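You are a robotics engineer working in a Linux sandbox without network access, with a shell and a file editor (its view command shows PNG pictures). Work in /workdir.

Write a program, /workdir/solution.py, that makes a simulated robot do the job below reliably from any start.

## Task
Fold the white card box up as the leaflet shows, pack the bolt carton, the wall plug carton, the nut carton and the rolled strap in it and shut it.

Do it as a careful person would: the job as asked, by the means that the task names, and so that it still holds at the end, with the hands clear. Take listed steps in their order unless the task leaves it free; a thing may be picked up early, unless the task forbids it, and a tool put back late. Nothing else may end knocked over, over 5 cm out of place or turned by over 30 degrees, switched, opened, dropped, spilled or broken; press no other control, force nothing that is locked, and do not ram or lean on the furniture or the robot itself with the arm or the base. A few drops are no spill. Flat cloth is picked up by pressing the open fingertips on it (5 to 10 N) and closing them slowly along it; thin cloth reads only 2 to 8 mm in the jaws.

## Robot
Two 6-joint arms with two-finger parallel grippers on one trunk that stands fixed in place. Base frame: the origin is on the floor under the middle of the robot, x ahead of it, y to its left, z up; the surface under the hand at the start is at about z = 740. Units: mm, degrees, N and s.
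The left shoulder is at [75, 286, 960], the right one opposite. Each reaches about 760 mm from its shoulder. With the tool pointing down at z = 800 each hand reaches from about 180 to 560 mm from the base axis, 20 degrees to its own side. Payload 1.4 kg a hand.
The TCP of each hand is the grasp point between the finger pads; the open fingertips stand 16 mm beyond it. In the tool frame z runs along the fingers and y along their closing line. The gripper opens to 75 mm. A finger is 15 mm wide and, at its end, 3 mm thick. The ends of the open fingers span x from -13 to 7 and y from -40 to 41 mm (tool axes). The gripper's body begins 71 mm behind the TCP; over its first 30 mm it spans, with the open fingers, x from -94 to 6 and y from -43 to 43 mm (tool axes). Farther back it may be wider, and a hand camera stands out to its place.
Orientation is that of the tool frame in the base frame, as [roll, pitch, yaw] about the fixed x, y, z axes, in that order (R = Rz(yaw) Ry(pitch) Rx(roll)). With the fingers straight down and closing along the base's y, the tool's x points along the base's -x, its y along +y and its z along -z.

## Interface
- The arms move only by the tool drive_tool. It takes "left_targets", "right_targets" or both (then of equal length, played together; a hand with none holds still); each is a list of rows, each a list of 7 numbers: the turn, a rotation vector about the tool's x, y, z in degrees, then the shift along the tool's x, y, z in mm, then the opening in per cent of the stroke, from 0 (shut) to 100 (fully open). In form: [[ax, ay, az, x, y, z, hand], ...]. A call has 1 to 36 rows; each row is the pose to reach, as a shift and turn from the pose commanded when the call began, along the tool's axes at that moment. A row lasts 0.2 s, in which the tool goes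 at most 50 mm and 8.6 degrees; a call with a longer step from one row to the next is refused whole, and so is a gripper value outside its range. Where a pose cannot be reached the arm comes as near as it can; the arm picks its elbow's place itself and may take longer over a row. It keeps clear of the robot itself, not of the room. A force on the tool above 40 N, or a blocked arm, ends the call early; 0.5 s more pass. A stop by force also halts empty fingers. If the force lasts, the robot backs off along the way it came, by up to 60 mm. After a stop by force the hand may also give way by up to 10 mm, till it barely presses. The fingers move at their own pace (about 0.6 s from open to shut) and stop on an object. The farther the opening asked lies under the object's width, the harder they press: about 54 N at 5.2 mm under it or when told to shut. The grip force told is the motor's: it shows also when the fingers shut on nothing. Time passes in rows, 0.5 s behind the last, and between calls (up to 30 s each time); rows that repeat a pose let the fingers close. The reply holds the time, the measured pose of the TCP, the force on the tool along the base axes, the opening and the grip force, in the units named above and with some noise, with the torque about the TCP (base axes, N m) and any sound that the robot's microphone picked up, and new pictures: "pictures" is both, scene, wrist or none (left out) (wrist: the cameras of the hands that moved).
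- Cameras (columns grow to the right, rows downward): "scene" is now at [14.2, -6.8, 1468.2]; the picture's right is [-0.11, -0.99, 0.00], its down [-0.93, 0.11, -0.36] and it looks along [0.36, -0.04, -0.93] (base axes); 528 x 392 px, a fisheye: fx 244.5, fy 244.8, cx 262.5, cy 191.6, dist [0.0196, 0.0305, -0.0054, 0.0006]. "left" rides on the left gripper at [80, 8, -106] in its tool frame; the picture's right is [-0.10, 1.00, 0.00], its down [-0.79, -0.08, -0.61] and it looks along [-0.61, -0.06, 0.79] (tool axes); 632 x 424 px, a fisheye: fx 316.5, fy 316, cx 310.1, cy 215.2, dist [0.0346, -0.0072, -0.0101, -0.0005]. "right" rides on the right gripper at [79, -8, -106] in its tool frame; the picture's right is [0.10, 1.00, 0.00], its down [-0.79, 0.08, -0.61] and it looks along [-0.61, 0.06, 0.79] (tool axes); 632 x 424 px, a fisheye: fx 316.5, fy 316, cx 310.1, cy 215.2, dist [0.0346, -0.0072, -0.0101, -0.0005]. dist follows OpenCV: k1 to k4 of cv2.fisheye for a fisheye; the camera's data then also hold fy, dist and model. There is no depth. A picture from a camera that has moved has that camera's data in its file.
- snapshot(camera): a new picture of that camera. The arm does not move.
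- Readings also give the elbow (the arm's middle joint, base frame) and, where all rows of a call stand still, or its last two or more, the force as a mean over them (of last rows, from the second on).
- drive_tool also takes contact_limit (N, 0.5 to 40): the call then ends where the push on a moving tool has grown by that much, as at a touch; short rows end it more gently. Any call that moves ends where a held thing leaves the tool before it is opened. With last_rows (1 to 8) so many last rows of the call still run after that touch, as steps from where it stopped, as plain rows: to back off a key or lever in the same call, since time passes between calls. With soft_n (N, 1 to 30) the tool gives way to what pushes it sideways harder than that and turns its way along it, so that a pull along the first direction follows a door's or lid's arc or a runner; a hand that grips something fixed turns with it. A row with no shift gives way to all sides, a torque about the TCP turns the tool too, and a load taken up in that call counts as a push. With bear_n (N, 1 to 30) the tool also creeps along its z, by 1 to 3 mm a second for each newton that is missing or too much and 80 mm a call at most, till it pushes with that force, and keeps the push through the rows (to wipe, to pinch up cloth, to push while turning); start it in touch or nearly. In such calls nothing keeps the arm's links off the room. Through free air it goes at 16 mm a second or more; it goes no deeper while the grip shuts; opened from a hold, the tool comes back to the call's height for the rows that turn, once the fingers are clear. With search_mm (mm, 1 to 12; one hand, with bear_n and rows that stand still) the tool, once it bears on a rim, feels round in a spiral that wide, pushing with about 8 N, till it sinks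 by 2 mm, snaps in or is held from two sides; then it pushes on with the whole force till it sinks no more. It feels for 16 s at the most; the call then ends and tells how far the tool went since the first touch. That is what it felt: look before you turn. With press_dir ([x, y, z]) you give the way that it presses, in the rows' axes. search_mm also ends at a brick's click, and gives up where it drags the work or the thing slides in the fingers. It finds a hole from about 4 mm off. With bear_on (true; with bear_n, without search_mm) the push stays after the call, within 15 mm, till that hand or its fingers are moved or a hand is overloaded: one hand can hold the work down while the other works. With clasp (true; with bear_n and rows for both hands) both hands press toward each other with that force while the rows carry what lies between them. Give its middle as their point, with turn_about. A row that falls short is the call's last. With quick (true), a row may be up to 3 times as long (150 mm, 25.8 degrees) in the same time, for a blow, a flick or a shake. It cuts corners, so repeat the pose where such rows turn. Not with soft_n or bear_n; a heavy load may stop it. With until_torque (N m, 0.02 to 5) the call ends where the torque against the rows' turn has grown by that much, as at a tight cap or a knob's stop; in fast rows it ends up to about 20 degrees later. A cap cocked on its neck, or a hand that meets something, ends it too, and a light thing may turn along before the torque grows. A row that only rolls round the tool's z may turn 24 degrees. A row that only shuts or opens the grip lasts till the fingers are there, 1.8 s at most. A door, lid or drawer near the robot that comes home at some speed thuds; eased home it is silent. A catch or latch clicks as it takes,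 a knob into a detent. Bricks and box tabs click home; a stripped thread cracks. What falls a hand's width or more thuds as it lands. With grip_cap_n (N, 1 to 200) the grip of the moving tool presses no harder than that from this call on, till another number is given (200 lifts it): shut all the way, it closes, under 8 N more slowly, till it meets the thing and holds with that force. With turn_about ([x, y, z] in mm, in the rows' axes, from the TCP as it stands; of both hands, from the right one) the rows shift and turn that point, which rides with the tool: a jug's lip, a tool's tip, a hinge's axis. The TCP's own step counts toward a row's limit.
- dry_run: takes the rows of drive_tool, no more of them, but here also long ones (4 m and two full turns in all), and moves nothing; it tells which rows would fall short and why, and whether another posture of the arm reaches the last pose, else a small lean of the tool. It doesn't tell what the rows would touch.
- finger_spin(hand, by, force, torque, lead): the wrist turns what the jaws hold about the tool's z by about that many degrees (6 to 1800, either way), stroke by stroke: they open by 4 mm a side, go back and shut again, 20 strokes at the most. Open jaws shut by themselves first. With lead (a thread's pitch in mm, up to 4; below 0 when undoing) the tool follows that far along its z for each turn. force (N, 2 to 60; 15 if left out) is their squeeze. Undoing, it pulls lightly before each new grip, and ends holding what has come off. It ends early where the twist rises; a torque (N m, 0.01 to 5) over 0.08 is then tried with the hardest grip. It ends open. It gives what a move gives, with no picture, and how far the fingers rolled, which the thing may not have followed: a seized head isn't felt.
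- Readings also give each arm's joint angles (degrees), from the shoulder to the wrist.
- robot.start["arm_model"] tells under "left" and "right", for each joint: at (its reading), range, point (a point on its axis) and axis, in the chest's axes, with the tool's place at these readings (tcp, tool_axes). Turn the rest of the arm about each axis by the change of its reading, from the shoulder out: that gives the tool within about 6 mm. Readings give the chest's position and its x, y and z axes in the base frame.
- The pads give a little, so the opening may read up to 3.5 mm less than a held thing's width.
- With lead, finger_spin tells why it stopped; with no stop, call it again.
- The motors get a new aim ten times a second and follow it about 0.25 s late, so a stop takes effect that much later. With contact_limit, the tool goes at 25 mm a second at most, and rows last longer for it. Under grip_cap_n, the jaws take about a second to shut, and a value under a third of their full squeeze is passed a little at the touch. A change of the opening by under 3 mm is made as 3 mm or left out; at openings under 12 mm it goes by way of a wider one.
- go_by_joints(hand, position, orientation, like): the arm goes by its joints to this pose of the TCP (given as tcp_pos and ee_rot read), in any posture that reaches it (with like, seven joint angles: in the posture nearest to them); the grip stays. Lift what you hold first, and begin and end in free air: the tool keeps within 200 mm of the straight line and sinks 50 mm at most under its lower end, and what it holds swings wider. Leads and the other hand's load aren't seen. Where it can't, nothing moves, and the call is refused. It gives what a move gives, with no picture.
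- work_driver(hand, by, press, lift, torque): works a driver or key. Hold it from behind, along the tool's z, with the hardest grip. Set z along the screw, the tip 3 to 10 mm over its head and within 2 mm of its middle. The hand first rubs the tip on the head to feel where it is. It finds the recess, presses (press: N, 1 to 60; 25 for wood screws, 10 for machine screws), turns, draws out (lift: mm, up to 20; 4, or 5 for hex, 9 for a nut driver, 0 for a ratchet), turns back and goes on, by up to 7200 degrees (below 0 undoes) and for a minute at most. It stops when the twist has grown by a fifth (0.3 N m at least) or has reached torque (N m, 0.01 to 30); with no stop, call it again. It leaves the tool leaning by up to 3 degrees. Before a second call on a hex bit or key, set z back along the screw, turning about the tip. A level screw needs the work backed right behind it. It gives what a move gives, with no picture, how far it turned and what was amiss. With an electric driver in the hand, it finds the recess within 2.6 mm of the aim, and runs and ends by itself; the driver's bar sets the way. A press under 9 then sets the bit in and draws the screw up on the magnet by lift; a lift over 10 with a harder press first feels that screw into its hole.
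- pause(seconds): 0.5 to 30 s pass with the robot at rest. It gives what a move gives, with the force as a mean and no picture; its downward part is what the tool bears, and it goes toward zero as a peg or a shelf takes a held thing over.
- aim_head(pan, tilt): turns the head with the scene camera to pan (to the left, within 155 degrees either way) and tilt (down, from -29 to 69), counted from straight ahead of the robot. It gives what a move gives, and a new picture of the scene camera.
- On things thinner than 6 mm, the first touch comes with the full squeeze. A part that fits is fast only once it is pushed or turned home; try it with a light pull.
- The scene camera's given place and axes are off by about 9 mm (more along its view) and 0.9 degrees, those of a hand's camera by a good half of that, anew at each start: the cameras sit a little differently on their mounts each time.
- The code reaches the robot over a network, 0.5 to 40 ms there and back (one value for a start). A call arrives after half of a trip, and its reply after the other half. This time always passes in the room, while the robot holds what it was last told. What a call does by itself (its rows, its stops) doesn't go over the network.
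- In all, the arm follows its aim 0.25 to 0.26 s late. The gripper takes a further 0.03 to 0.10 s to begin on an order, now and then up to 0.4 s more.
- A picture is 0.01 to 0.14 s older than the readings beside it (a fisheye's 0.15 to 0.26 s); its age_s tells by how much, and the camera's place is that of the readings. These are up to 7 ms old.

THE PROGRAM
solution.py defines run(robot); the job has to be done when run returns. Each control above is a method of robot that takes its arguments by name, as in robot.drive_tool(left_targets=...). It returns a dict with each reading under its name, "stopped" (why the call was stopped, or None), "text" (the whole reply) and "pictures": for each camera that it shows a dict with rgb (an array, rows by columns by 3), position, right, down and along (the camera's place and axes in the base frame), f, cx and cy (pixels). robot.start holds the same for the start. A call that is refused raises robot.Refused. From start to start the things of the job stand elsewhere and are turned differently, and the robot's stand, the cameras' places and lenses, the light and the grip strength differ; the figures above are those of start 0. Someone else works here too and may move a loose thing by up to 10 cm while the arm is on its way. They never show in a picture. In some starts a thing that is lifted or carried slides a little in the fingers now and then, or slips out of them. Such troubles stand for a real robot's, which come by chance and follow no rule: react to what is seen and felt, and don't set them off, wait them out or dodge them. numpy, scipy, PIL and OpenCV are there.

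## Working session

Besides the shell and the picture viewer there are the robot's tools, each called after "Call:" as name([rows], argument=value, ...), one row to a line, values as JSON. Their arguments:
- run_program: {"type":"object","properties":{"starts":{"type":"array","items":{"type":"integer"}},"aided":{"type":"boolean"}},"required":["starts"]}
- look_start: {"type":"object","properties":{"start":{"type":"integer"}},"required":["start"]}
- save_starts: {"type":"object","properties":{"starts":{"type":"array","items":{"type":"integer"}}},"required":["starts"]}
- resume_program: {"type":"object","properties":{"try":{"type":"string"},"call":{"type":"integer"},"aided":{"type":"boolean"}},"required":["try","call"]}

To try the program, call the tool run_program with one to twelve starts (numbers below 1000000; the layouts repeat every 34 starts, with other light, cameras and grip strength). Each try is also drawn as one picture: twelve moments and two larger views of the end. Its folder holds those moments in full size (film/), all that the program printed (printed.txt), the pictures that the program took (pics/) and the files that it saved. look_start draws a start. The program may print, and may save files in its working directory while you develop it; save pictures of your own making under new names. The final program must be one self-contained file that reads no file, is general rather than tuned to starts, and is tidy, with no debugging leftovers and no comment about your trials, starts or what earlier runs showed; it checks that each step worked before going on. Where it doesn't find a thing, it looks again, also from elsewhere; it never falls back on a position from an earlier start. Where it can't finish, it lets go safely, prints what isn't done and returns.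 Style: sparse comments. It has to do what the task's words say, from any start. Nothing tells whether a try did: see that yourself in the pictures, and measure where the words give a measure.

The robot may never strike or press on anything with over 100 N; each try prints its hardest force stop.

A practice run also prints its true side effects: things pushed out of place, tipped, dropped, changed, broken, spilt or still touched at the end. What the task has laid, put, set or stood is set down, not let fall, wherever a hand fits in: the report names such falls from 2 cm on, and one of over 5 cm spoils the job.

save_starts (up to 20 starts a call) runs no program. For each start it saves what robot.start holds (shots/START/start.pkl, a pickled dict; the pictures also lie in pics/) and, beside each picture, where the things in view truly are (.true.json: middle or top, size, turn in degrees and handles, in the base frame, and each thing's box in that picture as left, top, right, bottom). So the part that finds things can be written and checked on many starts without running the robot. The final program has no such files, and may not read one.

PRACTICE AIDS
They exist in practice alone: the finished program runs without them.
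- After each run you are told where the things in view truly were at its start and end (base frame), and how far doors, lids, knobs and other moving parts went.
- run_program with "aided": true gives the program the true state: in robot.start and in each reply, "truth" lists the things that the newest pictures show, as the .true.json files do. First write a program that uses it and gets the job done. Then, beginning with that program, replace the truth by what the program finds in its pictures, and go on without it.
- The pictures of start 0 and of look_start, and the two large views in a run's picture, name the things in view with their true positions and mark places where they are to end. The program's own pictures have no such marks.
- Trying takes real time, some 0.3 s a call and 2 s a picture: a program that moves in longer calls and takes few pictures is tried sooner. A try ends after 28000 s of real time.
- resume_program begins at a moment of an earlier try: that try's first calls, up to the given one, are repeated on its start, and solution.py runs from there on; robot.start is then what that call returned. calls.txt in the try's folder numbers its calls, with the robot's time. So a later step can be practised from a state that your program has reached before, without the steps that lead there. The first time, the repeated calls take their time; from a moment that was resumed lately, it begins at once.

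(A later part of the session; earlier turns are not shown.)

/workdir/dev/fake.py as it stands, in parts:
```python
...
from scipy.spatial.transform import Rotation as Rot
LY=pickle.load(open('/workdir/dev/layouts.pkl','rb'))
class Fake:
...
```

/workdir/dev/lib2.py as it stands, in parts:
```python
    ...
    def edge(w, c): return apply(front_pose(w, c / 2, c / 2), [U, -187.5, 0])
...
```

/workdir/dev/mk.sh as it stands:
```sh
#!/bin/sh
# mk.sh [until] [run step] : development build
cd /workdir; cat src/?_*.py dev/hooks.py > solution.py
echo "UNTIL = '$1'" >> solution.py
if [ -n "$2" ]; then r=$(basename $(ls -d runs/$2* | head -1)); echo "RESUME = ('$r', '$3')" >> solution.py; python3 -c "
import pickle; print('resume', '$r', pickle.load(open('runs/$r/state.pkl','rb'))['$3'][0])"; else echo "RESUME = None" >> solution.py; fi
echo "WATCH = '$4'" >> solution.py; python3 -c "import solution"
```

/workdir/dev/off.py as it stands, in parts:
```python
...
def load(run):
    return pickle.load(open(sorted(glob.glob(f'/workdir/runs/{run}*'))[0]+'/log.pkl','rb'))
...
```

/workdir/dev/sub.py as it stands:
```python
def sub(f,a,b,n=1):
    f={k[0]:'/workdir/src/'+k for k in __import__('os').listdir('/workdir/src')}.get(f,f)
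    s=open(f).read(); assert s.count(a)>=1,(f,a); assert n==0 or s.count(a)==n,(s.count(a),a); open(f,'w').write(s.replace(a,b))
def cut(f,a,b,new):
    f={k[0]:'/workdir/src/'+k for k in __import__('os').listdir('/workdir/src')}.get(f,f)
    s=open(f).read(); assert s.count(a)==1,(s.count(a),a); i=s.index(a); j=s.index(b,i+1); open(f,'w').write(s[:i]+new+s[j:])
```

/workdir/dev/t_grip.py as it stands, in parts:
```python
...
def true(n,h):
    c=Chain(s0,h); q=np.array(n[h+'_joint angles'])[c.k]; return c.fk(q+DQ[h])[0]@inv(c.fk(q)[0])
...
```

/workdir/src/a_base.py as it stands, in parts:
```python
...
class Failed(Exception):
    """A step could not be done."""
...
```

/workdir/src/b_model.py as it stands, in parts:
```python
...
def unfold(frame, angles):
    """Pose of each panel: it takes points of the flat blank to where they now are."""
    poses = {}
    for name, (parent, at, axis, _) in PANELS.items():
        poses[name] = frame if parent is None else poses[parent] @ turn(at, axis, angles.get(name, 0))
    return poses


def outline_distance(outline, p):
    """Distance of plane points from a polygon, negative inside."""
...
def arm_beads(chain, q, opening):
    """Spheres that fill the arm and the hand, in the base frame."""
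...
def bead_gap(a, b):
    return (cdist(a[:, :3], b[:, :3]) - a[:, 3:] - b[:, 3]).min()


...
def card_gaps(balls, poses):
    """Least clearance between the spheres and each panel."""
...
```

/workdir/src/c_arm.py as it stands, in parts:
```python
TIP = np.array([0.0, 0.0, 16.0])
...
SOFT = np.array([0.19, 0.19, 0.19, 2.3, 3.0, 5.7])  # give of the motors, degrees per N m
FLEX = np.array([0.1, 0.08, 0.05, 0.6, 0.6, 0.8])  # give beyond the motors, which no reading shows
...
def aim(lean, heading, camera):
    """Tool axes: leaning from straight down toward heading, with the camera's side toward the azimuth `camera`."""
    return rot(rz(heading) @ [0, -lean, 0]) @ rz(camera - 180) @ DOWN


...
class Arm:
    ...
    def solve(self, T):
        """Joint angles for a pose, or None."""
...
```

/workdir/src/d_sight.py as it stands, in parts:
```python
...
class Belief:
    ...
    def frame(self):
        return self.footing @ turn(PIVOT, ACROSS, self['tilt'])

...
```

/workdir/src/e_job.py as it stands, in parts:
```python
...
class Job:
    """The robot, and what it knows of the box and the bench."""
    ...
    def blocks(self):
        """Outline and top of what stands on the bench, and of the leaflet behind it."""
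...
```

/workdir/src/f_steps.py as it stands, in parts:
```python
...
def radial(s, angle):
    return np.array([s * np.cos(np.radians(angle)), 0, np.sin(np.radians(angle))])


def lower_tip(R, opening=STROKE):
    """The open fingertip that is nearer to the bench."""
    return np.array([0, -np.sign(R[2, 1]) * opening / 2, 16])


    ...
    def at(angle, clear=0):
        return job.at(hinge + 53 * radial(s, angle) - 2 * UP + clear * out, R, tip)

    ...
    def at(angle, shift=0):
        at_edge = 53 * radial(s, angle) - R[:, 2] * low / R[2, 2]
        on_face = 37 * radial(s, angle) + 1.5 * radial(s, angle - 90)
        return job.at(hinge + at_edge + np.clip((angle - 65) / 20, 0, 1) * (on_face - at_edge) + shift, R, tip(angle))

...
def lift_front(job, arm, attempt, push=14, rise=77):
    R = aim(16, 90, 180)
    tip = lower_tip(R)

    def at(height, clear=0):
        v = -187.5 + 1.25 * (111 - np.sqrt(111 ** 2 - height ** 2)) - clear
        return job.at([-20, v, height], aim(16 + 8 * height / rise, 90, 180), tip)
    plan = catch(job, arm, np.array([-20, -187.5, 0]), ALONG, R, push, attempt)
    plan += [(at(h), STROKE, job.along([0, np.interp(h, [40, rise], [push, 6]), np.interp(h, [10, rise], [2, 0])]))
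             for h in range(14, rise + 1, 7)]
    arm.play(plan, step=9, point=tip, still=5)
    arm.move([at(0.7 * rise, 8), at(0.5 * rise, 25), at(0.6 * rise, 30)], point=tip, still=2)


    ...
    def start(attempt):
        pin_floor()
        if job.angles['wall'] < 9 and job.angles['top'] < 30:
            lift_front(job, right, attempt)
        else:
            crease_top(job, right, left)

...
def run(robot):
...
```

```bash
cd /workdir; python3 - <<'E'
exec(open('dev/sub.py').read())
sub('f',"np.interp(h, [10, rise], [2, 0])]))","2]))")
sub('f','''[push, 6]), 2]))
             for h in range''','''[push, 5]), 2])) for h in range''')
s=open('dev/fake.py').read()
if 'TRUE' not in s: open('dev/fake.py','w').write(s.replace("LY=pickle","if os.environ.get('TRUE'): S.SOFT[:]=0; S.FLEX[:]=0\nLY=pickle"))
E
sh dev/mk.sh; TRUE=1 python3 dev/fake.py 1 10; cat > /tmp/t.py <<'E'
import sys; sys.path.insert(0,'/workdir/dev'); sys.argv=['x']
import fake as F, numpy as np, os
S=F.S
oh=S.catch
def dev_h(job,arm,edge,*a):
    r=oh(job,arm,edge,*a)
    if edge[0]>100:
        b=S.arm_beads(arm.chain,arm.aimed,75)
        g=[(np.hypot(np.maximum(S.outline_distance(o,b[:,:2]),0),np.maximum(b[:,2]-t,0))-b[:,3]) for o,t in job.blocks()]
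        for k in range(len(g)):
            i=g[k].argmin()
            if g[k][i]<15: print(k,g[k][i],b[i], job.blocks()[k][0][:,0].min(), job.blocks()[k][1], job.frame[:3,3])
        raise S.Failed('x')
    return r
S.catch=dev_h
for n in (10,):
    F.N=n; os.chdir('/tmp/fk'); S.run(F.Fake(n))
import json,glob
for n in (10,21,24,30,32,2,1,16):
    for f in glob.glob(f'/workdir/shots/{n}/pics/*scene*.true.json'):
        t=json.load(open(f)); t=t if isinstance(t,list) else t.get('things',t)
        print(n,[(x['centre'],x.get('size'),x.get('tilt')) for x in t if 'leaflet' in x['name']])
E
TRUE=1 python3 /tmp/t.py
```

```text
layout 1 310.0: all steps done
   travel<approach<catch left gap=10
   catch<lift_side<fold_sides left gap=9
   lift_side<fold_sides left gap=-0
   lift<hold<fold_sides right gap=10
   travel<approach<hold right gap=10
   carry<pack right block=0
   grip<carry<pack right block=1
layout 10 210.0: all steps done
   travel<approach<catch left gap=10 block=-20
   catch<lift_side<fold_sides left gap=9 block=-22
   lift_side<fold_sides left gap=-0 block=-15
   lift<hold<fold_sides right gap=10
   travel<approach<hold right gap=10
   travel<bend_side<fold_sides left block=-9
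   bend_side<fold_sides left block=-23
   carry<pack right block=2
   grip<carry<pack right block=2
2 -1.093085253040499 [563.6 209.5 798.7   9.5] 572.0 800.0 [386. 245. 740.]
4 -21.827078128620656 [602.  197.3 913.5  35. ] 615.2 920.0 [386. 245. 740.]
5 -0.2270781286207466 [602.  197.3 913.5  35. ] 636.8 980.0 [386. 245. 740.]
FAILED in fold_sides Failed('x')
10 []
21 []
24 []
30 []
32 []
2 []
1 []
16 []
```

```bash
cd /workdir; cat > /tmp/t.py <<'E'
exec(open('/workdir/dev/off.py').read())
class R0: start=pickle.load(open('/workdir/shots/0/start.pkl','rb'))
job=Job(R0()); left,right=job.arms; job.belief['near side']=82
def margin(arm,q,F,tip):
    sag,tau=arm.sag(q,F,tip); c=q-sag+SOFT*tau
    return min((c-arm.chain.lo).min(),(arm.chain.hi-c).min())
for x,y in ((365,245),(386,272),(415,245),(428,245)):
  job.belief['box']=x,y,0
  for v,lean,cam in ((10,6,90),(30,6,90),(30,3,90)):
    R=aim(lean,180,cam); tip=lower_tip(R); Q=[]
    for t,cl in ((0,11),(0,0),(15,0),(30,0),(46,0)):
        Q.append(left.solve(job.at(np.array([101.5+cl,v,0])+53*radial(1,t),R,tip)))
    if any(q is None for q in Q): print(x,y,v,lean,'no reach'); continue
    print(x,y,'left v',v,lean,'q',Q[0],'margin',round(margin(left,Q[2],np.array([-18,0,3.]),tip)))
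    if (v,lean) in((10,6),(30,6)) and x in (365,386,415):
      for hu,hv,hl,hh in ((-12,0,50,60),(0,0,50,60),(10,0,50,55),(10,0,46,45),(20,-10,46,45),(20,10,46,45)):
        q=right.solve(job.at([hu,hv,3],aim(hl,hh,hh+93)))
        if q is None: print('    ',hu,hv,hl,hh,'no'); continue
        b=arm_beads(right.chain,q,0); g=card_gaps(b,unfold(job.frame,job.angles))
        print('    ',hu,hv,hl,hh,'gap',round(min(bead_gap(b,arm_beads(left.chain,k,75)) for k in Q)),'card',round(min(g[k] for k in g if 'near' in k)),'q',q.round(),round(margin(right,q,np.array([7,0,-27.]),TIP)))
E
python3 /tmp/t.py
```

```text
365 245 left v 10 6 q [ 11.1  56.5  72.4  57.   88.8 -78.9] margin 18
     -12 0 50 60 gap 25 card 22 q [ 57.  60.  90. -20.  88.  85.] 38
     0 0 50 60 gap 17 card 14 q [ 56.  61.  87. -18.  87.  84.] 39
     10 0 50 55 gap 18 card 11 q [ 56.  62.  87. -18.  91.  88.] 35
     10 0 46 45 gap 24 card 18 q [ 59.  61.  84. -10. 100.  97.] 26
     20 -10 46 45 gap 25 card 15 q [ 57.  60.  85. -11.  99.  96.] 27
     20 10 46 45 gap 12 card 15 q [ 59.  63.  79.  -7. 100.  97.] 26
365 245 left v 30 6 q [  8.7  55.7  73.9  56.3  89.1 -81.4] margin 19
     -12 0 50 60 gap 39 card 22 q [ 57.  60.  90. -20.  88.  85.] 38
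     0 0 50 60 gap 33 card 14 q [ 56.  61.  87. -18.  87.  84.] 39
     10 0 50 55 gap 35 card 11 q [ 56.  62.  87. -18.  91.  88.] 35
     10 0 46 45 gap 37 card 18 q [ 59.  61.  84. -10. 100.  97.] 26
     20 -10 46 45 gap 39 card 15 q [ 57.  60.  85. -11.  99.  96.] 27
     20 10 46 45 gap 25 card 15 q [ 59.  63.  79.  -7. 100.  97.] 26
365 245 left v 30 3 q [  8.9  52.9  79.6  50.5  89.5 -81.2] margin 25
386 272 left v 10 6 q [  7.5  60.5  64.4  61.   89.2 -82.6] margin 15
     -12 0 50 60 gap 25 card 22 q [ 57.  66.  76. -12.  87.  85.] 38
     0 0 50 60 gap 17 card 14 q [ 56.  67.  73. -11.  87.  84.] 39
     10 0 50 55 gap 18 card 11 q [ 56.  68.  73. -10.  91.  88.] 36
     10 0 46 45 gap 24 card 18 q [ 58.  67.  70.  -2. 100.  96.] 26
     20 -10 46 45 gap 25 card 15 q [57. 67. 71. -3. 99. 95.] 27
     20 10 46 45 gap 12 card 15 q [58. 71. 63.  1. 99. 96.] 26
386 272 left v 30 6 q [  5.1  60.   65.5  60.5  89.5 -85. ] margin 15
     -12 0 50 60 gap 38 card 22 q [ 57.  66.  76. -12.  87.  85.] 38
     0 0 50 60 gap 33 card 14 q [ 56.  67.  73. -11.  87.  84.] 39
     10 0 50 55 gap 35 card 11 q [ 56.  68.  73. -10.  91.  88.] 36
     10 0 46 45 gap 37 card 18 q [ 58.  67.  70.  -2. 100.  96.] 26
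     20 -10 46 45 gap 39 card 15 q [57. 67. 71. -3. 99. 95.] 27
     20 10 46 45 gap 25 card 15 q [58. 71. 63.  1. 99. 96.] 26
386 272 left v 30 3 q [  5.2  56.8  72.   54.2  89.7 -84.8] margin 21
415 245 left v 10 6 q [ 10.   71.1  43.3  71.5  89.  -80. ] margin 6
     -12 0 50 60 gap 25 card 22 q [ 52.  65.  78. -13.  84.  82.] 41
     0 0 50 60 gap 17 card 14 q [ 51.  67.  75. -11.  83.  81.] 42
     10 0 50 55 gap 18 card 11 q [ 52.  67.  75. -11.  87.  85.] 38
     10 0 46 45 gap 24 card 18 q [54. 66. 73. -4. 97. 93.] 29
     20 -10 46 45 gap 25 card 15 q [53. 65. 74. -5. 96. 92.] 30
     20 10 46 45 gap 12 card 15 q [54. 69. 66. -1. 96. 93.] 29
415 245 left v 30 6 q [  7.8  69.9  45.8  70.2  89.2 -82.2] margin 7
     -12 0 50 60 gap 39 card 22 q [ 52.  65.  78. -13.  84.  82.] 41
     0 0 50 60 gap 33 card 14 q [ 51.  67.  75. -11.  83.  81.] 42
     10 0 50 55 gap 35 card 11 q [ 52.  67.  75. -11.  87.  85.] 38
     10 0 46 45 gap 37 card 18 q [54. 66. 73. -4. 97. 93.] 29
     20 -10 46 45 gap 39 card 15 q [53. 65. 74. -5. 96. 92.] 30
     20 10 46 45 gap 25 card 15 q [54. 69. 66. -1. 96. 93.] 29
415 245 left v 30 3 q [  8.   65.2  55.3  62.4  89.6 -82. ] margin 14
428 245 left v 10 6 q [  9.8  78.4  28.6  78.9  89.  -80.3] margin 1
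428 245 left v 30 6 q [  7.6  76.2  33.1  76.6  89.2 -82.4] margin 2
428 245 left v 30 3 q [  7.8  69.7  46.3  66.9  89.6 -82.2] margin 10
```

```bash
cd /workdir; wc -l src/*.py; cat src/f_steps.py
```

```text
  149 src/a_base.py
  131 src/b_model.py
  175 src/c_arm.py
  398 src/d_sight.py
  208 src/e_job.py
  780 src/f_steps.py
 1841 total


# Getting ready

def find_edge(view, bench):
    """Where the bench's front edge lies: the first line across at which the wood gives way to something darker."""
    x, y = np.meshgrid(np.arange(460, 120, -3.0), np.arange(-450, 600, 10.0), indexing='ij')
    uv = view.project(np.stack([x, y, bench + 0 * x], -1))
    level, wood = np.log(sample(view.rgb[..., 0] + 10.0, uv, 255)), sample(view.likeness('wood'), uv, 0) > 0
    drops = ((level[:-6] - level[6:] > 0.18) & wood[:-6]).mean(1)
    first = np.argmax(drops > min(0.28, 0.55 * drops.max()))
    return x[first + 3 + drops[first:first + 6].argmax(), 0]


def survey(job):
    """Finds the blank, the board with the fittings and the bench's edge."""
    for arm in job.arms:
        job.park(arm)
    for pan, tilt in ((0, 60), (25, 66), (-25, 66), (0, 45)):
        job.call('aim_head', pan=pan, tilt=tilt)
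        job.wait(0.5)
        view, belief = job.view('scene'), job.belief.copy()
        belief['box'] = 430, 150, 0
        job.search(belief, view, 300, np.arange(-180, 180, 6))
        belief.loosen('box', [15, 15, 1])
        if belief.fit([view])[1] > 0.5:
            job.belief = belief
            return take_stock(job)
    raise Failed('the flat box is nowhere to be seen')


def take_stock(job):
    view, bench = job.view('scene'), job.belief['bench']
    score, board = view.find('board', [BOARD], [480, -120, bench + BOARD_HEIGHT], 330, 6, np.arange(0, 180, 6), 18)
    if score < 0.25:
        raise Failed('the board with the fittings is nowhere to be seen')
    job.board, job.edge = board, find_edge(view, bench)
    for name in ITEMS:
        job.spot(name, view, job.board[:3, 3], 150)


def calibrate(job, arm, poses):
    """Looks at the blank from several sides, to learn the errors of the arm's readings and of its camera."""
    for p, lean, heading, camera in poses:
        T = job.at(p, aim(lean, heading, camera))
        if ease(arm, [T]) > 0:
            job.travel(arm, T, STROKE)
            job.belief.fit_fingers(job.view(arm.h))
            job.look(arm.h, stray=0.2)


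def ease(arm, path):
    """Least margin that the arm has along a path."""
    q, worst = arm.solve(path[0]), 99
    for T in path:
        if q is None:
            return -99
        q, miss = arm.chain.ik(T, q)
        worst = min(worst, (q - arm.chain.lo).min(), (arm.chain.hi - q).min(), q[2] - 35, 99 - 99 * miss,
                    plate_gap(arm_beads(arm.chain, q, 40)) - 6)
    return worst


def outward(job, arm, p):
    """Heading from the shoulder to a point, in the box's frame, and how far that is."""
    way = p[:2] - arm.chain.point[0, :2]
    return azimuth(way) - yaw_of(job.frame), np.linalg.norm(way)


def hold(job, arm, p, R, force, opening=0, against=(0, 0, 0)):
    """Presses the fingertips on the flat card, braced against a push that is to come."""
    if arm.busy:
        arm.lift(20)
    job.approach(arm, lambda: job.at([*p, 20], R), opening)
    forces = [-k * force * UP for k in (0.1, 0.5, 1)] + [job.along(against) - force * UP]
    arm.move([job.at([*p, CARD], R)] * 4, force=forces, step=8)


def clear_of_board(job, outlines, x, y, yaw):
    """The first place from y on where the outlines, given in the box's frame, lie clear of the board."""
    points = np.vstack([np.linspace(o[:, :2], np.roll(o[:, :2], 1, 0), 12).reshape(-1, 2) for o in outlines])
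    while outline_distance(apply(job.board, BOARD)[:, :2], points @ rz(yaw)[:2, :2].T + [x, y]).min() < 20:
        y += 4
    return x, y, yaw


def drag_blank(job, within=10):
    """Slides the blank to where both arms can work on it."""
    left = job.left
    room = [p[3] for p in PANELS.values()] + [rectangle(70, 40) + [-20, -185, 0]]
    goal = pose([*clear_of_board(job, room, max(386, job.edge + 45), 245, 0)[:2], job.belief['bench']])
    limits = iter(within * np.array([1, 1, 1.2, 1.5, 2, 2.5, 3]))

    def there():
        limit = next(limits)
        return np.linalg.norm(job.frame[:2, 3] - goal[:2, 3]) < limit and abs(yaw_of(job.frame)) < 0.3 * limit

    def drag(attempt):
        heading, far = outward(job, left, job.frame[:3, 3])
        hold(job, left, [0, 0], aim(np.interp(far, [400, 560], [0, 28]), heading / 2, 180 + heading / 2), 14, STROKE)
        start, end = left.goal, goal @ inv(job.frame) @ left.goal
        # The blank turns only while it slides, so a short way gets a detour.
        short = np.linalg.norm(end[:3, 3] - start[:3, 3]) < 50 and abs(yaw_of(job.frame)) > 2
        end = turn(end[:3, 3], UP, np.clip(-0.4 * yaw_of(job.frame), -3, 3)) @ end
        for T in [pose(50 * ALONG) @ blend(start, end, 0.8)] * int(short) + [end]:
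            left.move([left.goal, T], force=6.5 * unit(T[:3, 3] - left.goal[:3, 3]) - 14 * UP, step=14, still=1)
        job.belief.reset('box', [*goal[:2, 3], 0], [9, 9, 4])
        left.move(end, force=-14 * UP)
        left.lift(90)

    def check():
        job.look('left', 'scene')
        return there()
    if not there():
        job.park(job.right)
        job.insist('the box could not be brought within reach', left, drag, check, 6)


def prepare(job):
    heading, _ = outward(job, job.left, job.frame[:3, 3])
    calibrate(job, job.left, [((-50, 40, 160), 10, heading, 180), ((-60, 40, 80), 10, heading, 120),
                              ((-40, 80, 80), 35, heading, 200), ((-40, 120, 90), 20, heading - 40, 250)])
    drag_blank(job)
    calibrate(job, job.left, [((100, 0, 70), 8, 180, 90), ((0, 30, 70), 35, -90, 180), ((-90, 0, 70), 8, 0, 90),
                              ((0, 170, 80), 45, -30, 240)])
    job.park(job.left)
    calibrate(job, job.right, [((-30, -170, 160), 20, 70, 180), ((-60, -130, 70), 40, 20, 180),
                               ((-60, -150, 70), 25, 55, 250), ((-30, -110, 80), 50, 75, 165),
                               ((-70, -150, 70), 16, 90, 180)])
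    job.park(job.right)
    job.look('scene', stray=0.2)
    take_stock(job)
    drag_blank(job, 14)


# The sides and their ears

def radial(s, angle):
    return np.array([s * np.cos(np.radians(angle)), 0, np.sin(np.radians(angle))])


def lower_tip(R, opening=STROKE):
    """The open fingertip that is nearer to the bench."""
    return np.array([0, -np.sign(R[2, 1]) * opening / 2, 16])


def catch(job, arm, edge, inward, R, push, attempt):
    """Sets a fingertip on the bench beside a flat panel. Gives the plan that presses it to the panel's edge and
    starts to rise, so that friction takes the edge along."""
    tip, depth = lower_tip(R), (-4, -6, -3, -8)[attempt % 4]
    beside = np.r_[(edge - (7 + 2 * (attempt % 3)) * inward)[:2], 0]
    job.approach(arm, lambda: job.at(beside + 16 * UP, R, tip), STROKE)
    arm.move(job.at(beside + depth * UP, R, tip), step=9, point=tip, still=1)
    rows = [(depth, f) for f in (3, 6, 9)] + [(z, np.interp(z, [0, 6], [10, push])) for z in np.r_[depth:3, 4, 6]]
    return [(job.at([*edge[:2], z], R, tip), STROKE, job.along(f * inward + max(z, 0) / 4 * UP)) for z, f in rows]


def lift_side(job, arm, s, hinge, attempt):
    out, R, push = s * ACROSS, aim(6, 90 + 90 * s, 90), 16 + min(attempt, 3)
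    tip = lower_tip(R)

    def at(angle, clear=0):
        return job.at(hinge + 53 * radial(s, angle) - 2 * UP + clear * out, R, tip)

    def force(angle):
        return job.along(min(angle / 2.6, 5) * radial(s, angle + 90) - np.interp(angle, [28, 48], [push, 8]) * radial(s, 0.8 * angle))
    plan = catch(job, arm, hinge + 53 * out, -out, R, push, attempt)
    arm.play(plan + [(at(t), STROKE, force(t)) for t in range(10, 47, 3)], step=8, point=tip, still=2)
    clear = job.at(hinge + 53 * radial(s, 28) + 12 * out + 40 * UP, aim(-s * 5, 180, 90), tip)
    arm.move([at(40, 3), at(28, 8), at(28, 12), clear], point=tip, still=2)


def bend_side(job, arm, s, hinge, start, most):
    """Pushes a raised side over, well past upright, since it springs back."""
    out, R = s * ACROSS, aim(8, 90 + 90 * s, 90)
    low = min(16, 53 * np.sin(np.radians(start)))

    def opening(angle):
        return np.interp(angle, [70, 120], [STROKE, 25])

    def tip(angle):
        return np.array([0, np.sign(R[:, 1] @ out) * opening(angle) / 2, 16])

    def at(angle, shift=0):
        at_edge = 53 * radial(s, angle) - R[:, 2] * low / R[2, 2]
        on_face = 37 * radial(s, angle) + 1.5 * radial(s, angle - 90)
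        return job.at(hinge + at_edge + np.clip((angle - 65) / 20, 0, 1) * (on_face - at_edge) + shift, R, tip(angle))

    def force(angle):
        return job.along(-3 * np.clip((80 - angle) / 55, 0, 1) * radial(s, angle / 2)
                         + np.interp(angle, [25, 50, 135, 150], [0, 3, 3, 6]) * radial(s, angle + 90))
    job.travel(arm, at(start, 9 * out + (low + 8) * UP), opening(start))
    angles = np.r_[np.linspace(start, 136, int((136 - start) / 7) + 2), np.linspace(138, most, 7)]
    arm.play([(at(start, 9 * out), opening(start), np.zeros(3))] + [(at(t), opening(t), force(t)) for t in angles],
             step=9, point=tip(most), still=2)
    job.wait(5)
    arm.play([(at(t), opening(t), np.zeros(3)) for t in (120, 100, 80, 74)], step=35, still=1)
    arm.move(pose(60 * UP) @ arm.goal, still=2)


def fold_sides(job):
    left, right = job.arms
    for s, name in ((-1, 'near side'), (1, 'far side')):
        hinge, R = np.array([s * 101.5, 5 + 5 * s, CARD / 2]), aim(54, 77, 170)

        def act(attempt):
            if job.angles[name] < 14:
                hold(job, right, [-12, 0] if s > 0 else [5, -50], R, 27, against=7 * s * ACROSS)
                lift_side(job, left, s, hinge, attempt)
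            else:
                hold(job, right, [-5, -57], R, 22)
                bend_side(job, left, s, hinge, job.angles[name], 150 + attempt)

        def check():
            job.look('left', unknown={name: (0, 90)})
            return job.angles[name] > 76
        job.insist(f'the {name} is not folded up', left, act, check, 8)
    job.travel(left, job.at([100, 90, 110], aim(0, 0, 120)), 36)
    right.lift(20)


def fold_ear(job, arm, s, t, side, ear, most=152):
    x, z = s * t * ALONG, -s * ACROSS
    grasp = place([s * 134, t * (106 if s < 0 else 118), CARD / 2], np.array([x, np.cross(z, x), z]).T)

    def at(angle, back=0, upright=None):
        angles = {side: upright or (job.angles[side] + 87) / 2, ear: angle}
        return unfold(job.frame, angles)[ear] @ grasp @ pose([0, 0, -back])
    job.approach(arm, lambda: at(job.angles[ear], 32), 36, loose={side: 2, ear: 2})
    start = job.angles[ear]
    arm.move(at(start), still=1)
    arm.grip(0)
    arm.move([pose(-1.5 * UP) @ at(a, 0, 86) for a in np.linspace(start, most, 29)], still=2)
    job.wait(4)
    arm.move([at(a) for a in np.linspace(most, 88, 10)])
    arm.grip(30)
    arm.move(at(88, 45), still=2)


def fold_ears(job):
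    left = job.left
    for R in (aim(lean, 75, 165) for lean in (48, 44, 40, 36)):
        hand = hand_beads(0)
        if block_gap(np.c_[apply(job.at([10, -174, CARD], R), hand[:, :3]), hand[:, 3]], job.blocks()) > 4:
            break
    hold(job, job.right, [10, -174], R, 22)
    for s, end in ((1, 'far'), (-1, 'near')):
        for t, which in ((1, 'back'), (-1, 'front')):
            side, ear = f'{end} side', f'{end} {which} ear'

            def check():
                job.look('left', unknown={ear: (0, 90)}, loose={side: 3})
                return job.angles[ear] > 78
            job.insist(f'the {ear} is not folded in', left, lambda _: fold_ear(job, left, s, t, side, ear), check)
    job.right.lift(20)


# The double front wall

FRONT = -15  # where along the wall the right hand works


def on_front(wall, top, inner, r, panel='inner'):
    """Point on the outer face of the wall or the inner wall, r from that panel's crease."""
    return apply(unfold(np.eye(4), dict(wall=wall, top=top, inner=inner))[panel], PANELS[panel][1] * [0, 1, 0] - r * ALONG)


def lift_front(job, arm, attempt, push=14, rise=77):
    R = aim(16, 90, 180)
    tip = lower_tip(R)

    def at(height, clear=0):
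        v = -187.5 + 1.25 * (111 - np.sqrt(111 ** 2 - height ** 2)) - clear
        return job.at([-20, v, height], aim(16 + 8 * height / rise, 90, 180), tip)
    plan = catch(job, arm, np.array([-20, -187.5, 0]), ALONG, R, push, attempt)
    plan += [(at(h), STROKE, job.along([0, np.interp(h, [40, rise], [push, 5]), 2])) for h in range(14, rise + 1, 7)]
    arm.play(plan, step=9, point=tip, still=5)
    arm.move([at(0.7 * rise, 8), at(0.5 * rise, 25), at(0.6 * rise, 30)], point=tip, still=2)


def crease_top(job, arm, pin):
    """Bends the inner wall up while the other hand pins the outer wall."""
    plan = []
    for angle in np.linspace(28, 104, 12):
        lean = np.interp(angle, [30, 70], [46, 52])
        p = on_front(0, angle - 8, 8, 51) + 12 * rx(-max(angle, 104 - lean)) @ ALONG + FRONT * ACROSS
        force = np.interp(angle, [28, 53], [1, 3.5]) * rx(-angle) @ UP + ALONG
        plan.append((job.at(p, rx(lean) @ aim(0, 0, 180), [0, 3, 16]), 0, job.along(force)))
    under = plan[0][0]
    job.travel(arm, pose(job.along([0, -25, 12])) @ under, 0)
    arm.move([pose(job.along([0, -12, 0])) @ under, under], step=14, still=1)
    R = aim(35, -90, 180)
    pin.lift(20)
    pin.move([job.at([-22, -40, 35], R), job.at([-22, -105, 28], R)])
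    pin.move([job.at([-22, -107, CARD], R)] * 3, force=np.outer([0.1, 0.5, 1], -18 * UP), step=6)
    try:
        arm.play(plan, still=1)
        job.wait(3)
        arm.play([(T, 0, np.zeros(3)) for T, _, _ in plan[:0:-2]])
        arm.move(pose(job.along([0, -35, 15])) @ arm.goal)
    finally:
        pin.move([pin.goal, job.at([-22, -100, 25], R), job.at([-20, -40, 35], R)])


def roll_plan(job, wall, top, inner):
    """Closed fingers raise the wall; then they open, one bears on the wall and the other curls the inner wall over."""
    plan = []

    def add(p, lean, gap, corner, push, down):
        R = rx(lean) @ aim(42 * np.clip((52 - lean) / 35, 0, 1) * (gap > 0), 0, 180)
        tip = [5 * np.clip((52 - lean) / 10, 0, 1) * (gap > 0), gap / 2 + corner, 16]
        plan.append((job.at(p + FRONT * ACROSS, R, tip), gap, job.along([0, push, -down])))
    for angle in np.linspace(wall, 86, 11):
        lean, force = np.interp(angle, [30, 70], [48, 52]), np.interp(angle, [wall, max(wall + 9, 45)], [1, 3.5])
        p, down = on_front(angle, 0, 0, 52.9, 'wall'), rx(-max(angle, 104 - lean)) @ ALONG
        p = p + down * min(9, (p[2] - 2.5) / -down[2], 3 + (angle - wall) / 7 + wall / 3)
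        add(p, lean, 0, 3, force * np.sin(np.radians(angle)) + 2, -force * np.cos(np.radians(angle)) * (angle > wall))
    add(on_front(85, 0, 0, 52, 'wall'), 52, 8, 3, 2, 0)
    # wall, top, inner, place on the inner wall, push, press
    keys = np.array([(84, top, inner, -4, 2, 0), (82, top + 9, inner + 3, 14, 2, 1), (82, top + 16, inner + 6, 32, 2, 2),
                     (82, 85, max(16, inner + 8), 35, 2, 3), (86, 88, max(46, inner + 12), 36, 2, 4),
< truncated lines 330-450 >
...box', goal[:3], [3, 3, 1.5] if x is None else [6, 6, 3])
    job.belief.reset('tilt', tilt, 2 if tilt else 0.5)
    arm.move(path, force=-(1 if tilt else 2.5) * UP, still=2)


def let_go(job, arm):
    arm.grip(26)
    arm.lift(60)
    job.belief.reset('tilt', 0, 0.05)


def raise_back(job, arm, holder):
    """Tips the box so that the lid comes off the bench, reaches under it and sweeps it upright."""
    footing = job.belief.footing

    def at(back, lid):
        both = back + lid
        heading = np.interp(both, [40, 130], [-30, -88])
        R = footing[:3, :3] @ aim(np.interp(both, [40, 130], [56, 48]), heading, heading + 270)
        point = [np.interp(both, [60, 130], [-10, 15]), np.interp(both, [50, 70, 120], [292, 270, 220]), 0]
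        return touching(unfold(footing, dict(back=back, lid=lid, flap=2)), 'flap' if both < 70 else 'lid', point, R)
    start = max(20, job.angles['back'] - 8)
    if job.angles['back'] < 28:
        steer(job, holder, tilt=20)
    job.travel(arm, pose(footing[:3, :3] @ [-15, 55, 0]) @ at(start, 6), 0)
    arm.move(at(start, 6), still=1)
    steer(job, holder)
    arm.move([at(angle, 8) for angle in np.linspace(start, 89, 12)], step=20, still=2)
    job.wait(4)
    arm.move([at(*angles) for angles in ((75, 6), (65, 4), (55, 2), (44, 0), (33, 0))], still=1)
    job.belief.reset('back', 40, 5)
    arm.move(pose(footing[:3, :3] @ [-10, 50, 0]) @ arm.goal, still=2)


def fold_back(job):
    left, right = job.arms
    take_wall(job, left, 0, 0)
    steer(job, left, max(420, job.edge + 65), 190, 0)
    let_go(job, left)
    job.look('left', stray=3)
    job.travel(left, pose([330, 430, 900], aim(30, -40, 220)), 0)
    take_wall(job, right, -55, 40)

    def check():
        job.look('scene', 'left', 'right', stray=3, unknown={'back': (0, 45)}, loose={'lid': 2, 'flap': 2})
        return job.angles['back'] > 33
    job.insist('the back wall is not folded up', left, lambda _: raise_back(job, left, right), check, 3)
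    job.park(left)


def fold_wing(job, arm, s, wing, most=148):
    z = rz(-10 * s) @ -ALONG
    y = -s * unit(np.cross(z, ACROSS))
    grasp = place([s * 131, 232, CARD / 2], np.array([np.cross(y, z), y, z]).T)

    def at(angle, back=0):
        return unfold(job.frame, {**job.angles, wing: angle})[wing] @ grasp @ pose([0, 0, -back])
    job.approach(arm, lambda: at(job.angles[wing], 48), 60, loose={'back': 2, 'lid': 2, wing: 2})
    start = job.angles[wing]
    arm.move(at(start), still=1)
    arm.grip(0)
    arm.move([at(a) for a in np.linspace(start, most, 29)], still=2)
    job.wait(4)
    arm.move([at(a) for a in np.linspace(most, 88, 10)])
    arm.grip(30)
    arm.move(at(88, 55), still=2)


def fold_wings(job):
    left, right = job.arms
    steer(job, right, 400, 215, 60)
    steer(job, right, tilt=20)
    job.look('scene', 'right', loose={'back': 3, 'lid': 2})
    for s, wing in ((-1, 'near wing'), (1, 'far wing')):
        def check():
            job.look('left', 'scene', unknown={wing: (0, 90)}, loose={'back': 2, 'lid': 2, 'tilt': 1})
            return job.angles[wing] > 79
        job.insist(f'the {wing} is not folded in', left, lambda n: fold_wing(job, left, s, wing, 148 + 3 * n), check)
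    job.park(left)
    steer(job, right)


def bend_flap(job, arm):
    """Pinches the flap, and with it creases first the lid and then the flap itself."""
    z, names = rz(22) @ -ALONG, ('back', 'lid', 'flap')
    grasp = place([-10, 293, CARD / 2], np.array([np.cross(-UP, z), -UP, z]).T)

    def at(angles, back=0):
        return unfold(job.frame, dict(zip(names, angles)))['flap'] @ grasp @ pose([0, 0, -back])
    job.approach(arm, lambda: at([job.angles[n] for n in names], 42), 50, loose={'back': 2, 'lid': 2, 'flap': 2})
    now = [job.angles[n] for n in names]
    arm.move(at(now), still=1)
    arm.grip(0)
    for angles, seconds in (((32, 64, 10), 3), ((28, 24, 50), 0), ((25, 20, 105), 3), ((30, 26, 59), 0)):
        arm.move([at(between_them) for between_them in np.linspace(now, angles, 16)], still=1)
        now = angles
        if seconds:
            job.wait(seconds)
    arm.grip(30)
    arm.move(at(now, 50), still=2)


def fold_flap(job):
    left, right = job.arms
    steer(job, right, 425, 210, 28)
    job.look('scene', 'right', loose={'back': 3, 'lid': 2})

    def check():
        job.look('left', 'scene', unknown={'lid': (0, 28), 'flap': (0, 59)}, loose={'back': 6})
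        return job.angles['flap'] > 45
    job.insist('the flap is not folded in', left, lambda _: bend_flap(job, left), check, 3)
    job.park(left)


# Packing

def search_item(job, name):
    """Looks for an item from the head, first with the arm where it is, then with the arm out of the way."""
    for reach in (160, 420):
        at = job.items.get(name, job.board)[:3, 3]
        if job.spot(name, job.view('scene'), at, reach):
            return
        job.park(job.right)
    for lean, heading in ((10, 20), (25, 45), (30, 0)):
        job.travel(job.right, place([350, -120, 930], aim(lean, heading, 180 + heading)), STROKE)
        if job.spot(name, job.view('right'), at, 300):
            return
    raise Failed(f'the {name} is nowhere to be seen')


def grasp_options(job, name, grasp):
    """The margin and the pose of the easiest way to take an item."""
    turns = (0, 180) if len(ITEMS[name][0]) == 4 else range(0, 360, 30)
    poses = [job.items[name] @ pose(R=rz(angle)) @ grasp for angle in turns]
    return max(((ease(job.right, [pose(70 * UP) @ T, T]), T) for T in poses), key=lambda option: option[0])


def hover(job, name, target, opening):
    """Brings the right hand over an item and makes sure of where that lies."""
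    for _ in range(4):
        T = target()
        job.travel(job.right, T, opening)
        if not job.spot(name, job.view('right'), job.items[name][:3, 3], 130):
            search_item(job, name)
        elif np.linalg.norm(target()[:3, 3] - T[:3, 3]) < 15:
            return
    raise Failed(f'the {name} does not keep still')


def pull(job, name):
    """Draws an item that lies too far out toward the robot, by a fingertip near the far edge of its top."""
    arm = job.right
    shoulder = arm.chain.point[0, :2]

    def on_top():
        item = job.items[name]
        heading = azimuth(item[:2, 3] - shoulder)
        line = item[:3, 3] + np.outer(np.arange(20), rz(heading) @ ACROSS)
        p = line[outline_distance(apply(item, ITEMS[name][0])[:, :2], line[:, :2]) < -3][-1]
        return place(p + ITEM_HEIGHT * UP, aim(np.interp(np.linalg.norm(p[:2] - shoulder), [520, 730], [15, 56]), heading, heading + 90))
    hover(job, name, lambda: pose(40 * UP) @ on_top(), 0)
    p = job.items[name][:3, 3]
    spots = apply(job.board, [(u, v, 0) for u in (-45, 0, 45) for v in range(-100, 101, 20)])
    cost = np.maximum(np.linalg.norm(spots[:, :2] - shoulder, axis=1), 450) + 0.3 * np.linalg.norm(spots - p, axis=1)
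    way, T = (spots[cost.argmin()] - p) * [1, 1, 0], on_top()
    arm.move([T] * 3, force=np.outer([0.1, 0.5, 1], -8 * UP), step=8)
    job.items[name] = pose(way) @ job.items[name]
    arm.move([T, pose(way) @ T], force=4 * unit(way + 1e-6) - 8 * UP, step=14, still=1)
    arm.move(arm.goal, force=-6 * UP)
    arm.lift(60)
    arm.grip(STROKE)
    if not job.spot(name, job.view('right'), job.items[name][:3, 3], 130):
        search_item(job, name)


def carry(job, name):
    arm, (_, width, slot) = job.right, ITEMS[name]

    def set_down(grasp):
        return job.frame @ pose([*slot, CARD]) @ grasp
    for lean in range(8, 46, 4):
        grasp = place([3, 0, 8], aim(lean, 0, 180))
        if ease(arm, [pose(80 * UP) @ set_down(grasp), set_down(grasp)]) > 10:
            break
    if grasp_options(job, name, grasp)[0] < 6:
        return pull(job, name)
    hover(job, name, lambda: pose(55 * UP) @ grasp_options(job, name, grasp)[1], min(STROKE, width + 34))
    T = grasp_options(job, name, grasp)[1]
    arm.move([pose(30 * UP) @ T, T], step=15, still=2)
    arm.grip(ITEM_HEIGHT - 7, 4)
    if min(abs(arm.gap - width), abs(arm.gap - ITEM_HEIGHT - 1)) > 5:
        arm.grip(STROKE)
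        return arm.lift(70)
    over = pose(80 * UP) @ set_down(grasp)
    arm.move(pose((over[2, 3] - T[2, 3]) * UP) @ T, step=15, carrying=True)
    path = [arm.chain.fk(q)[0] for q in between(arm.aimed, arm.solve(over), 4)]
    for G in path:
        G[2, 3] = over[2, 3]
    arm.move(path, still=2, carrying=True)
    job.items[name] = arm.goal @ inv(grasp)
    job.look('right', stray=2)
    arm.move([pose(60 * UP) @ set_down(grasp), set_down(grasp)], step=15, still=2, force=[0 * UP, -UP], carrying=True)
    job.items[name] = job.frame @ pose([*slot, CARD])
    arm.grip(arm.gap + 11)
    arm.lift(85)


def is_packed(job, name):
    """Whether the item lies on the box's floor, by what was last seen of it."""
    p = np.abs(apply(inv(job.frame) @ job.items[name], ITEMS[name][0])).max(0)
    return p[0] < 102 and p[1] < 76


def pack(job):
    arm = job.right
    steer(job, arm, *clear_of_board(job, [PANELS['floor'][3]], max(360, job.edge + 80), 90, 37))
    let_go(job, arm)
    job.look('right', 'scene', stray=3, loose={'back': 2, 'lid': 2})
    for name in ITEMS:
        search_item(job, name)
    for name in sorted(ITEMS, key=lambda n: np.linalg.norm(job.items[n][:2, 3] - arm.chain.point[0, :2])):
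        def check():
            if not job.spot(name, job.view('right'), job.items[name][:3, 3], 130):
                search_item(job, name)
            return is_packed(job, name)
        job.insist(f'the {name} is not in the box', arm, lambda _: carry(job, name), check, 8)


# Shutting

def on_lid(job, back, lid, r):
    """Pose, opening and force with which one finger bears on the lid while the other backs the wall."""
    poses, R = unfold(job.frame, dict(back=back, lid=lid)), job.frame[:3, :3] @ aim(52, -90, 180)
    push = 110 / (r + 50 * (back < 88)) * (poses['lid'][:3, 2] - 0.4 * poses['lid'][:3, 1])
    return touching(poses, 'lid', [0, 129.9 + r, 0], R, 62, [0, -31, 16]), 62, push


def lower_lid(job, arm, backer):
    """Brings the lid most of the way down, while the other hand keeps the box from sliding."""
    v, tip = job.along(ALONG), np.array([0, -31, 16])
    stop = job.at([0, -79, 36], aim(56, 60, 150))
    job.travel(backer, pose(-20 * v) @ stop, 0)
    backer.move(stop, force=1.5 * v, step=10, still=1)
    back, lid = job.angles['back'], job.angles['lid']
    low = max(58, lid + 3)
    plan = [on_lid(job, *state) for state in np.r_[np.linspace((back, lid, 70), (90, min(lid + 10, low), 52), 14),
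                                                   np.linspace((90, min(lid + 13, low), 51), (90, low, 43), 8)]]
    job.travel(arm, pose(30 * v) @ plan[0][0], plan[0][1])
    arm.play(plan[:7], point=tip)
    backer.move(stop, force=3.5 * v)
    arm.play(plan[7:], point=tip, still=2)
    backer.move([stop, pose(-45 * v) @ stop], step=15)


def tuck_flap(job, arm, holder, attempt, opening=31):
    """One finger bends the flap in, the other then takes the lid down until the flap is behind the front wall."""
    R = aim(46, 84, 174)
    tip = lower_tip(R, opening)

    def at(lid, flap, push, down=0):
        p = apply(unfold(np.eye(4), dict(back=90, lid=lid, flap=flap))['flap'], [0, 301, 0])
        return job.at(p, R, tip), opening, job.along(push * unit([0, 76.6, 55] - p) - down * UP)
    if attempt:
        holder.move(on_lid(job, 90, 58, 43)[0], force=on_lid(job, 90, 58, 43)[2], point=holder.point, step=8)
    job.travel(arm, pose(job.along([0, -45, 10])) @ at(60, 57, 0)[0], opening)
    job.belief.reset('back', 89, 2)
    job.belief.reset('lid', 59, 5)
    job.look(arm.h, 'scene', stray=3, loose={'flap': 3 + 5 * attempt})
    lid, flap, push = job.angles['lid'], job.angles['flap'], 7 + attempt
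    plan = [at(lid, flap, 0), at(lid, flap + 6, 3), at(lid, flap + 16, 5), at(lid, 85, push), at(lid, 98, push),
            at(max(lid, 63), 112, push), at(max(lid, 68), 112, push, 1), at(74, 112, push, 2), at(80, 112, push, 3)]
    arm.move(plan[0][0] @ pose([0, 0, -20]))
    arm.play(plan, point=tip, still=2)
    holder.move(pose(-13 * UP) @ holder.goal, force=holder.push - 2 * UP, point=holder.point, still=1)
    arm.move([arm.goal, arm.goal @ pose([0, 0, -45])], point=tip, step=10, still=2)


def press_lid(job, arm, holder):
    path = [touching(unfold(job.frame, dict(back=90, lid=lid)), 'lid', [0, 240, 0], job.frame[:3, :3] @ aim(36, 70, 160))
            for lid in (56, 72, 83, 88, 88)]
    arm.move(pose((path[0][2, 3] - arm.goal[2, 3]) * UP) @ arm.goal, 0)
    arm.move(path, force=np.outer([0, 0, 2, 2.5, 3], job.along([0, -0.5, -1])), step=14, still=3)
    holder.move([holder.goal, holder.goal @ pose([0, 0, -60])], point=holder.point)
    arm.lift(90)


def shut(job):
    left, right = job.arms

    def tucked():
        job.belief.reset('back', 87, 2)
        job.look('right', 'scene', stray=2, unknown=[{'lid': (77, 88), 'flap': (91, 91)}, {'lid': (60, 75), 'flap': (50, 65)}])
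        return job.angles['flap'] > 80 and job.angles['back'] + job.angles['lid'] > 158

    def close(attempt):
        take_wall(job, right, -45, 36)
        if job.angles['flap'] < 45:
            fold_flap(job)
        steer(job, right, *clear_of_board(job, [PANELS['floor'][3]], max(410, job.edge + 65), 170, 4))
        let_go(job, right)
        job.look('right', 'scene', stray=3, loose={'back': 3, 'lid': 3, 'flap': 3})
        lower_lid(job, left, right)
        job.insist('the flap is not tucked in', right, lambda n: tuck_flap(job, right, left, n), tucked)
        press_lid(job, right, left)

    def is_shut():
        if left.busy:
            job.back_off(left)
        job.look('right', 'scene', stray=3, unknown=[{'back': (89, 89), 'lid': (77, 92), 'flap': (87, 87)},
                                                     {'back': (32, 60), 'lid': (24, 50), 'flap': (20, 65)}])
        return job.angles['back'] + job.angles['lid'] > 174
    job.insist('the lid is not shut', right, close, is_shut, 3)


STEPS = [(survey, 'finding the things'), (prepare, 'laying the blank ready'), (fold_sides, 'the sides'),
         (fold_ears, 'the ears'), (fold_front, 'the front wall'), (fold_back, 'the back wall'),
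         (fold_wings, "the lid's wings"), (fold_flap, "the lid's flap"), (pack, 'packing'), (shut, 'shutting the lid')]


def withdraw(job):
    """Lets go of everything and takes both hands away."""
    for arm in job.arms:
        try:
            if arm.busy:
                job.back_off(arm)
            job.park(arm)
        except (Failed, job.robot.Refused) as trouble:
            print(f'The {arm.h} arm stays where it is: {trouble}.')


def run(robot):
    job = Job(robot)
    for k, (step, _) in enumerate(STEPS):
        try:
            step(job)
        except (Failed, robot.Refused) as trouble:
            print(f'Stopped: {trouble}. Not done: ' + ', '.join(what for _, what in STEPS[k:]) + '.')
            break
    withdraw(job)
```

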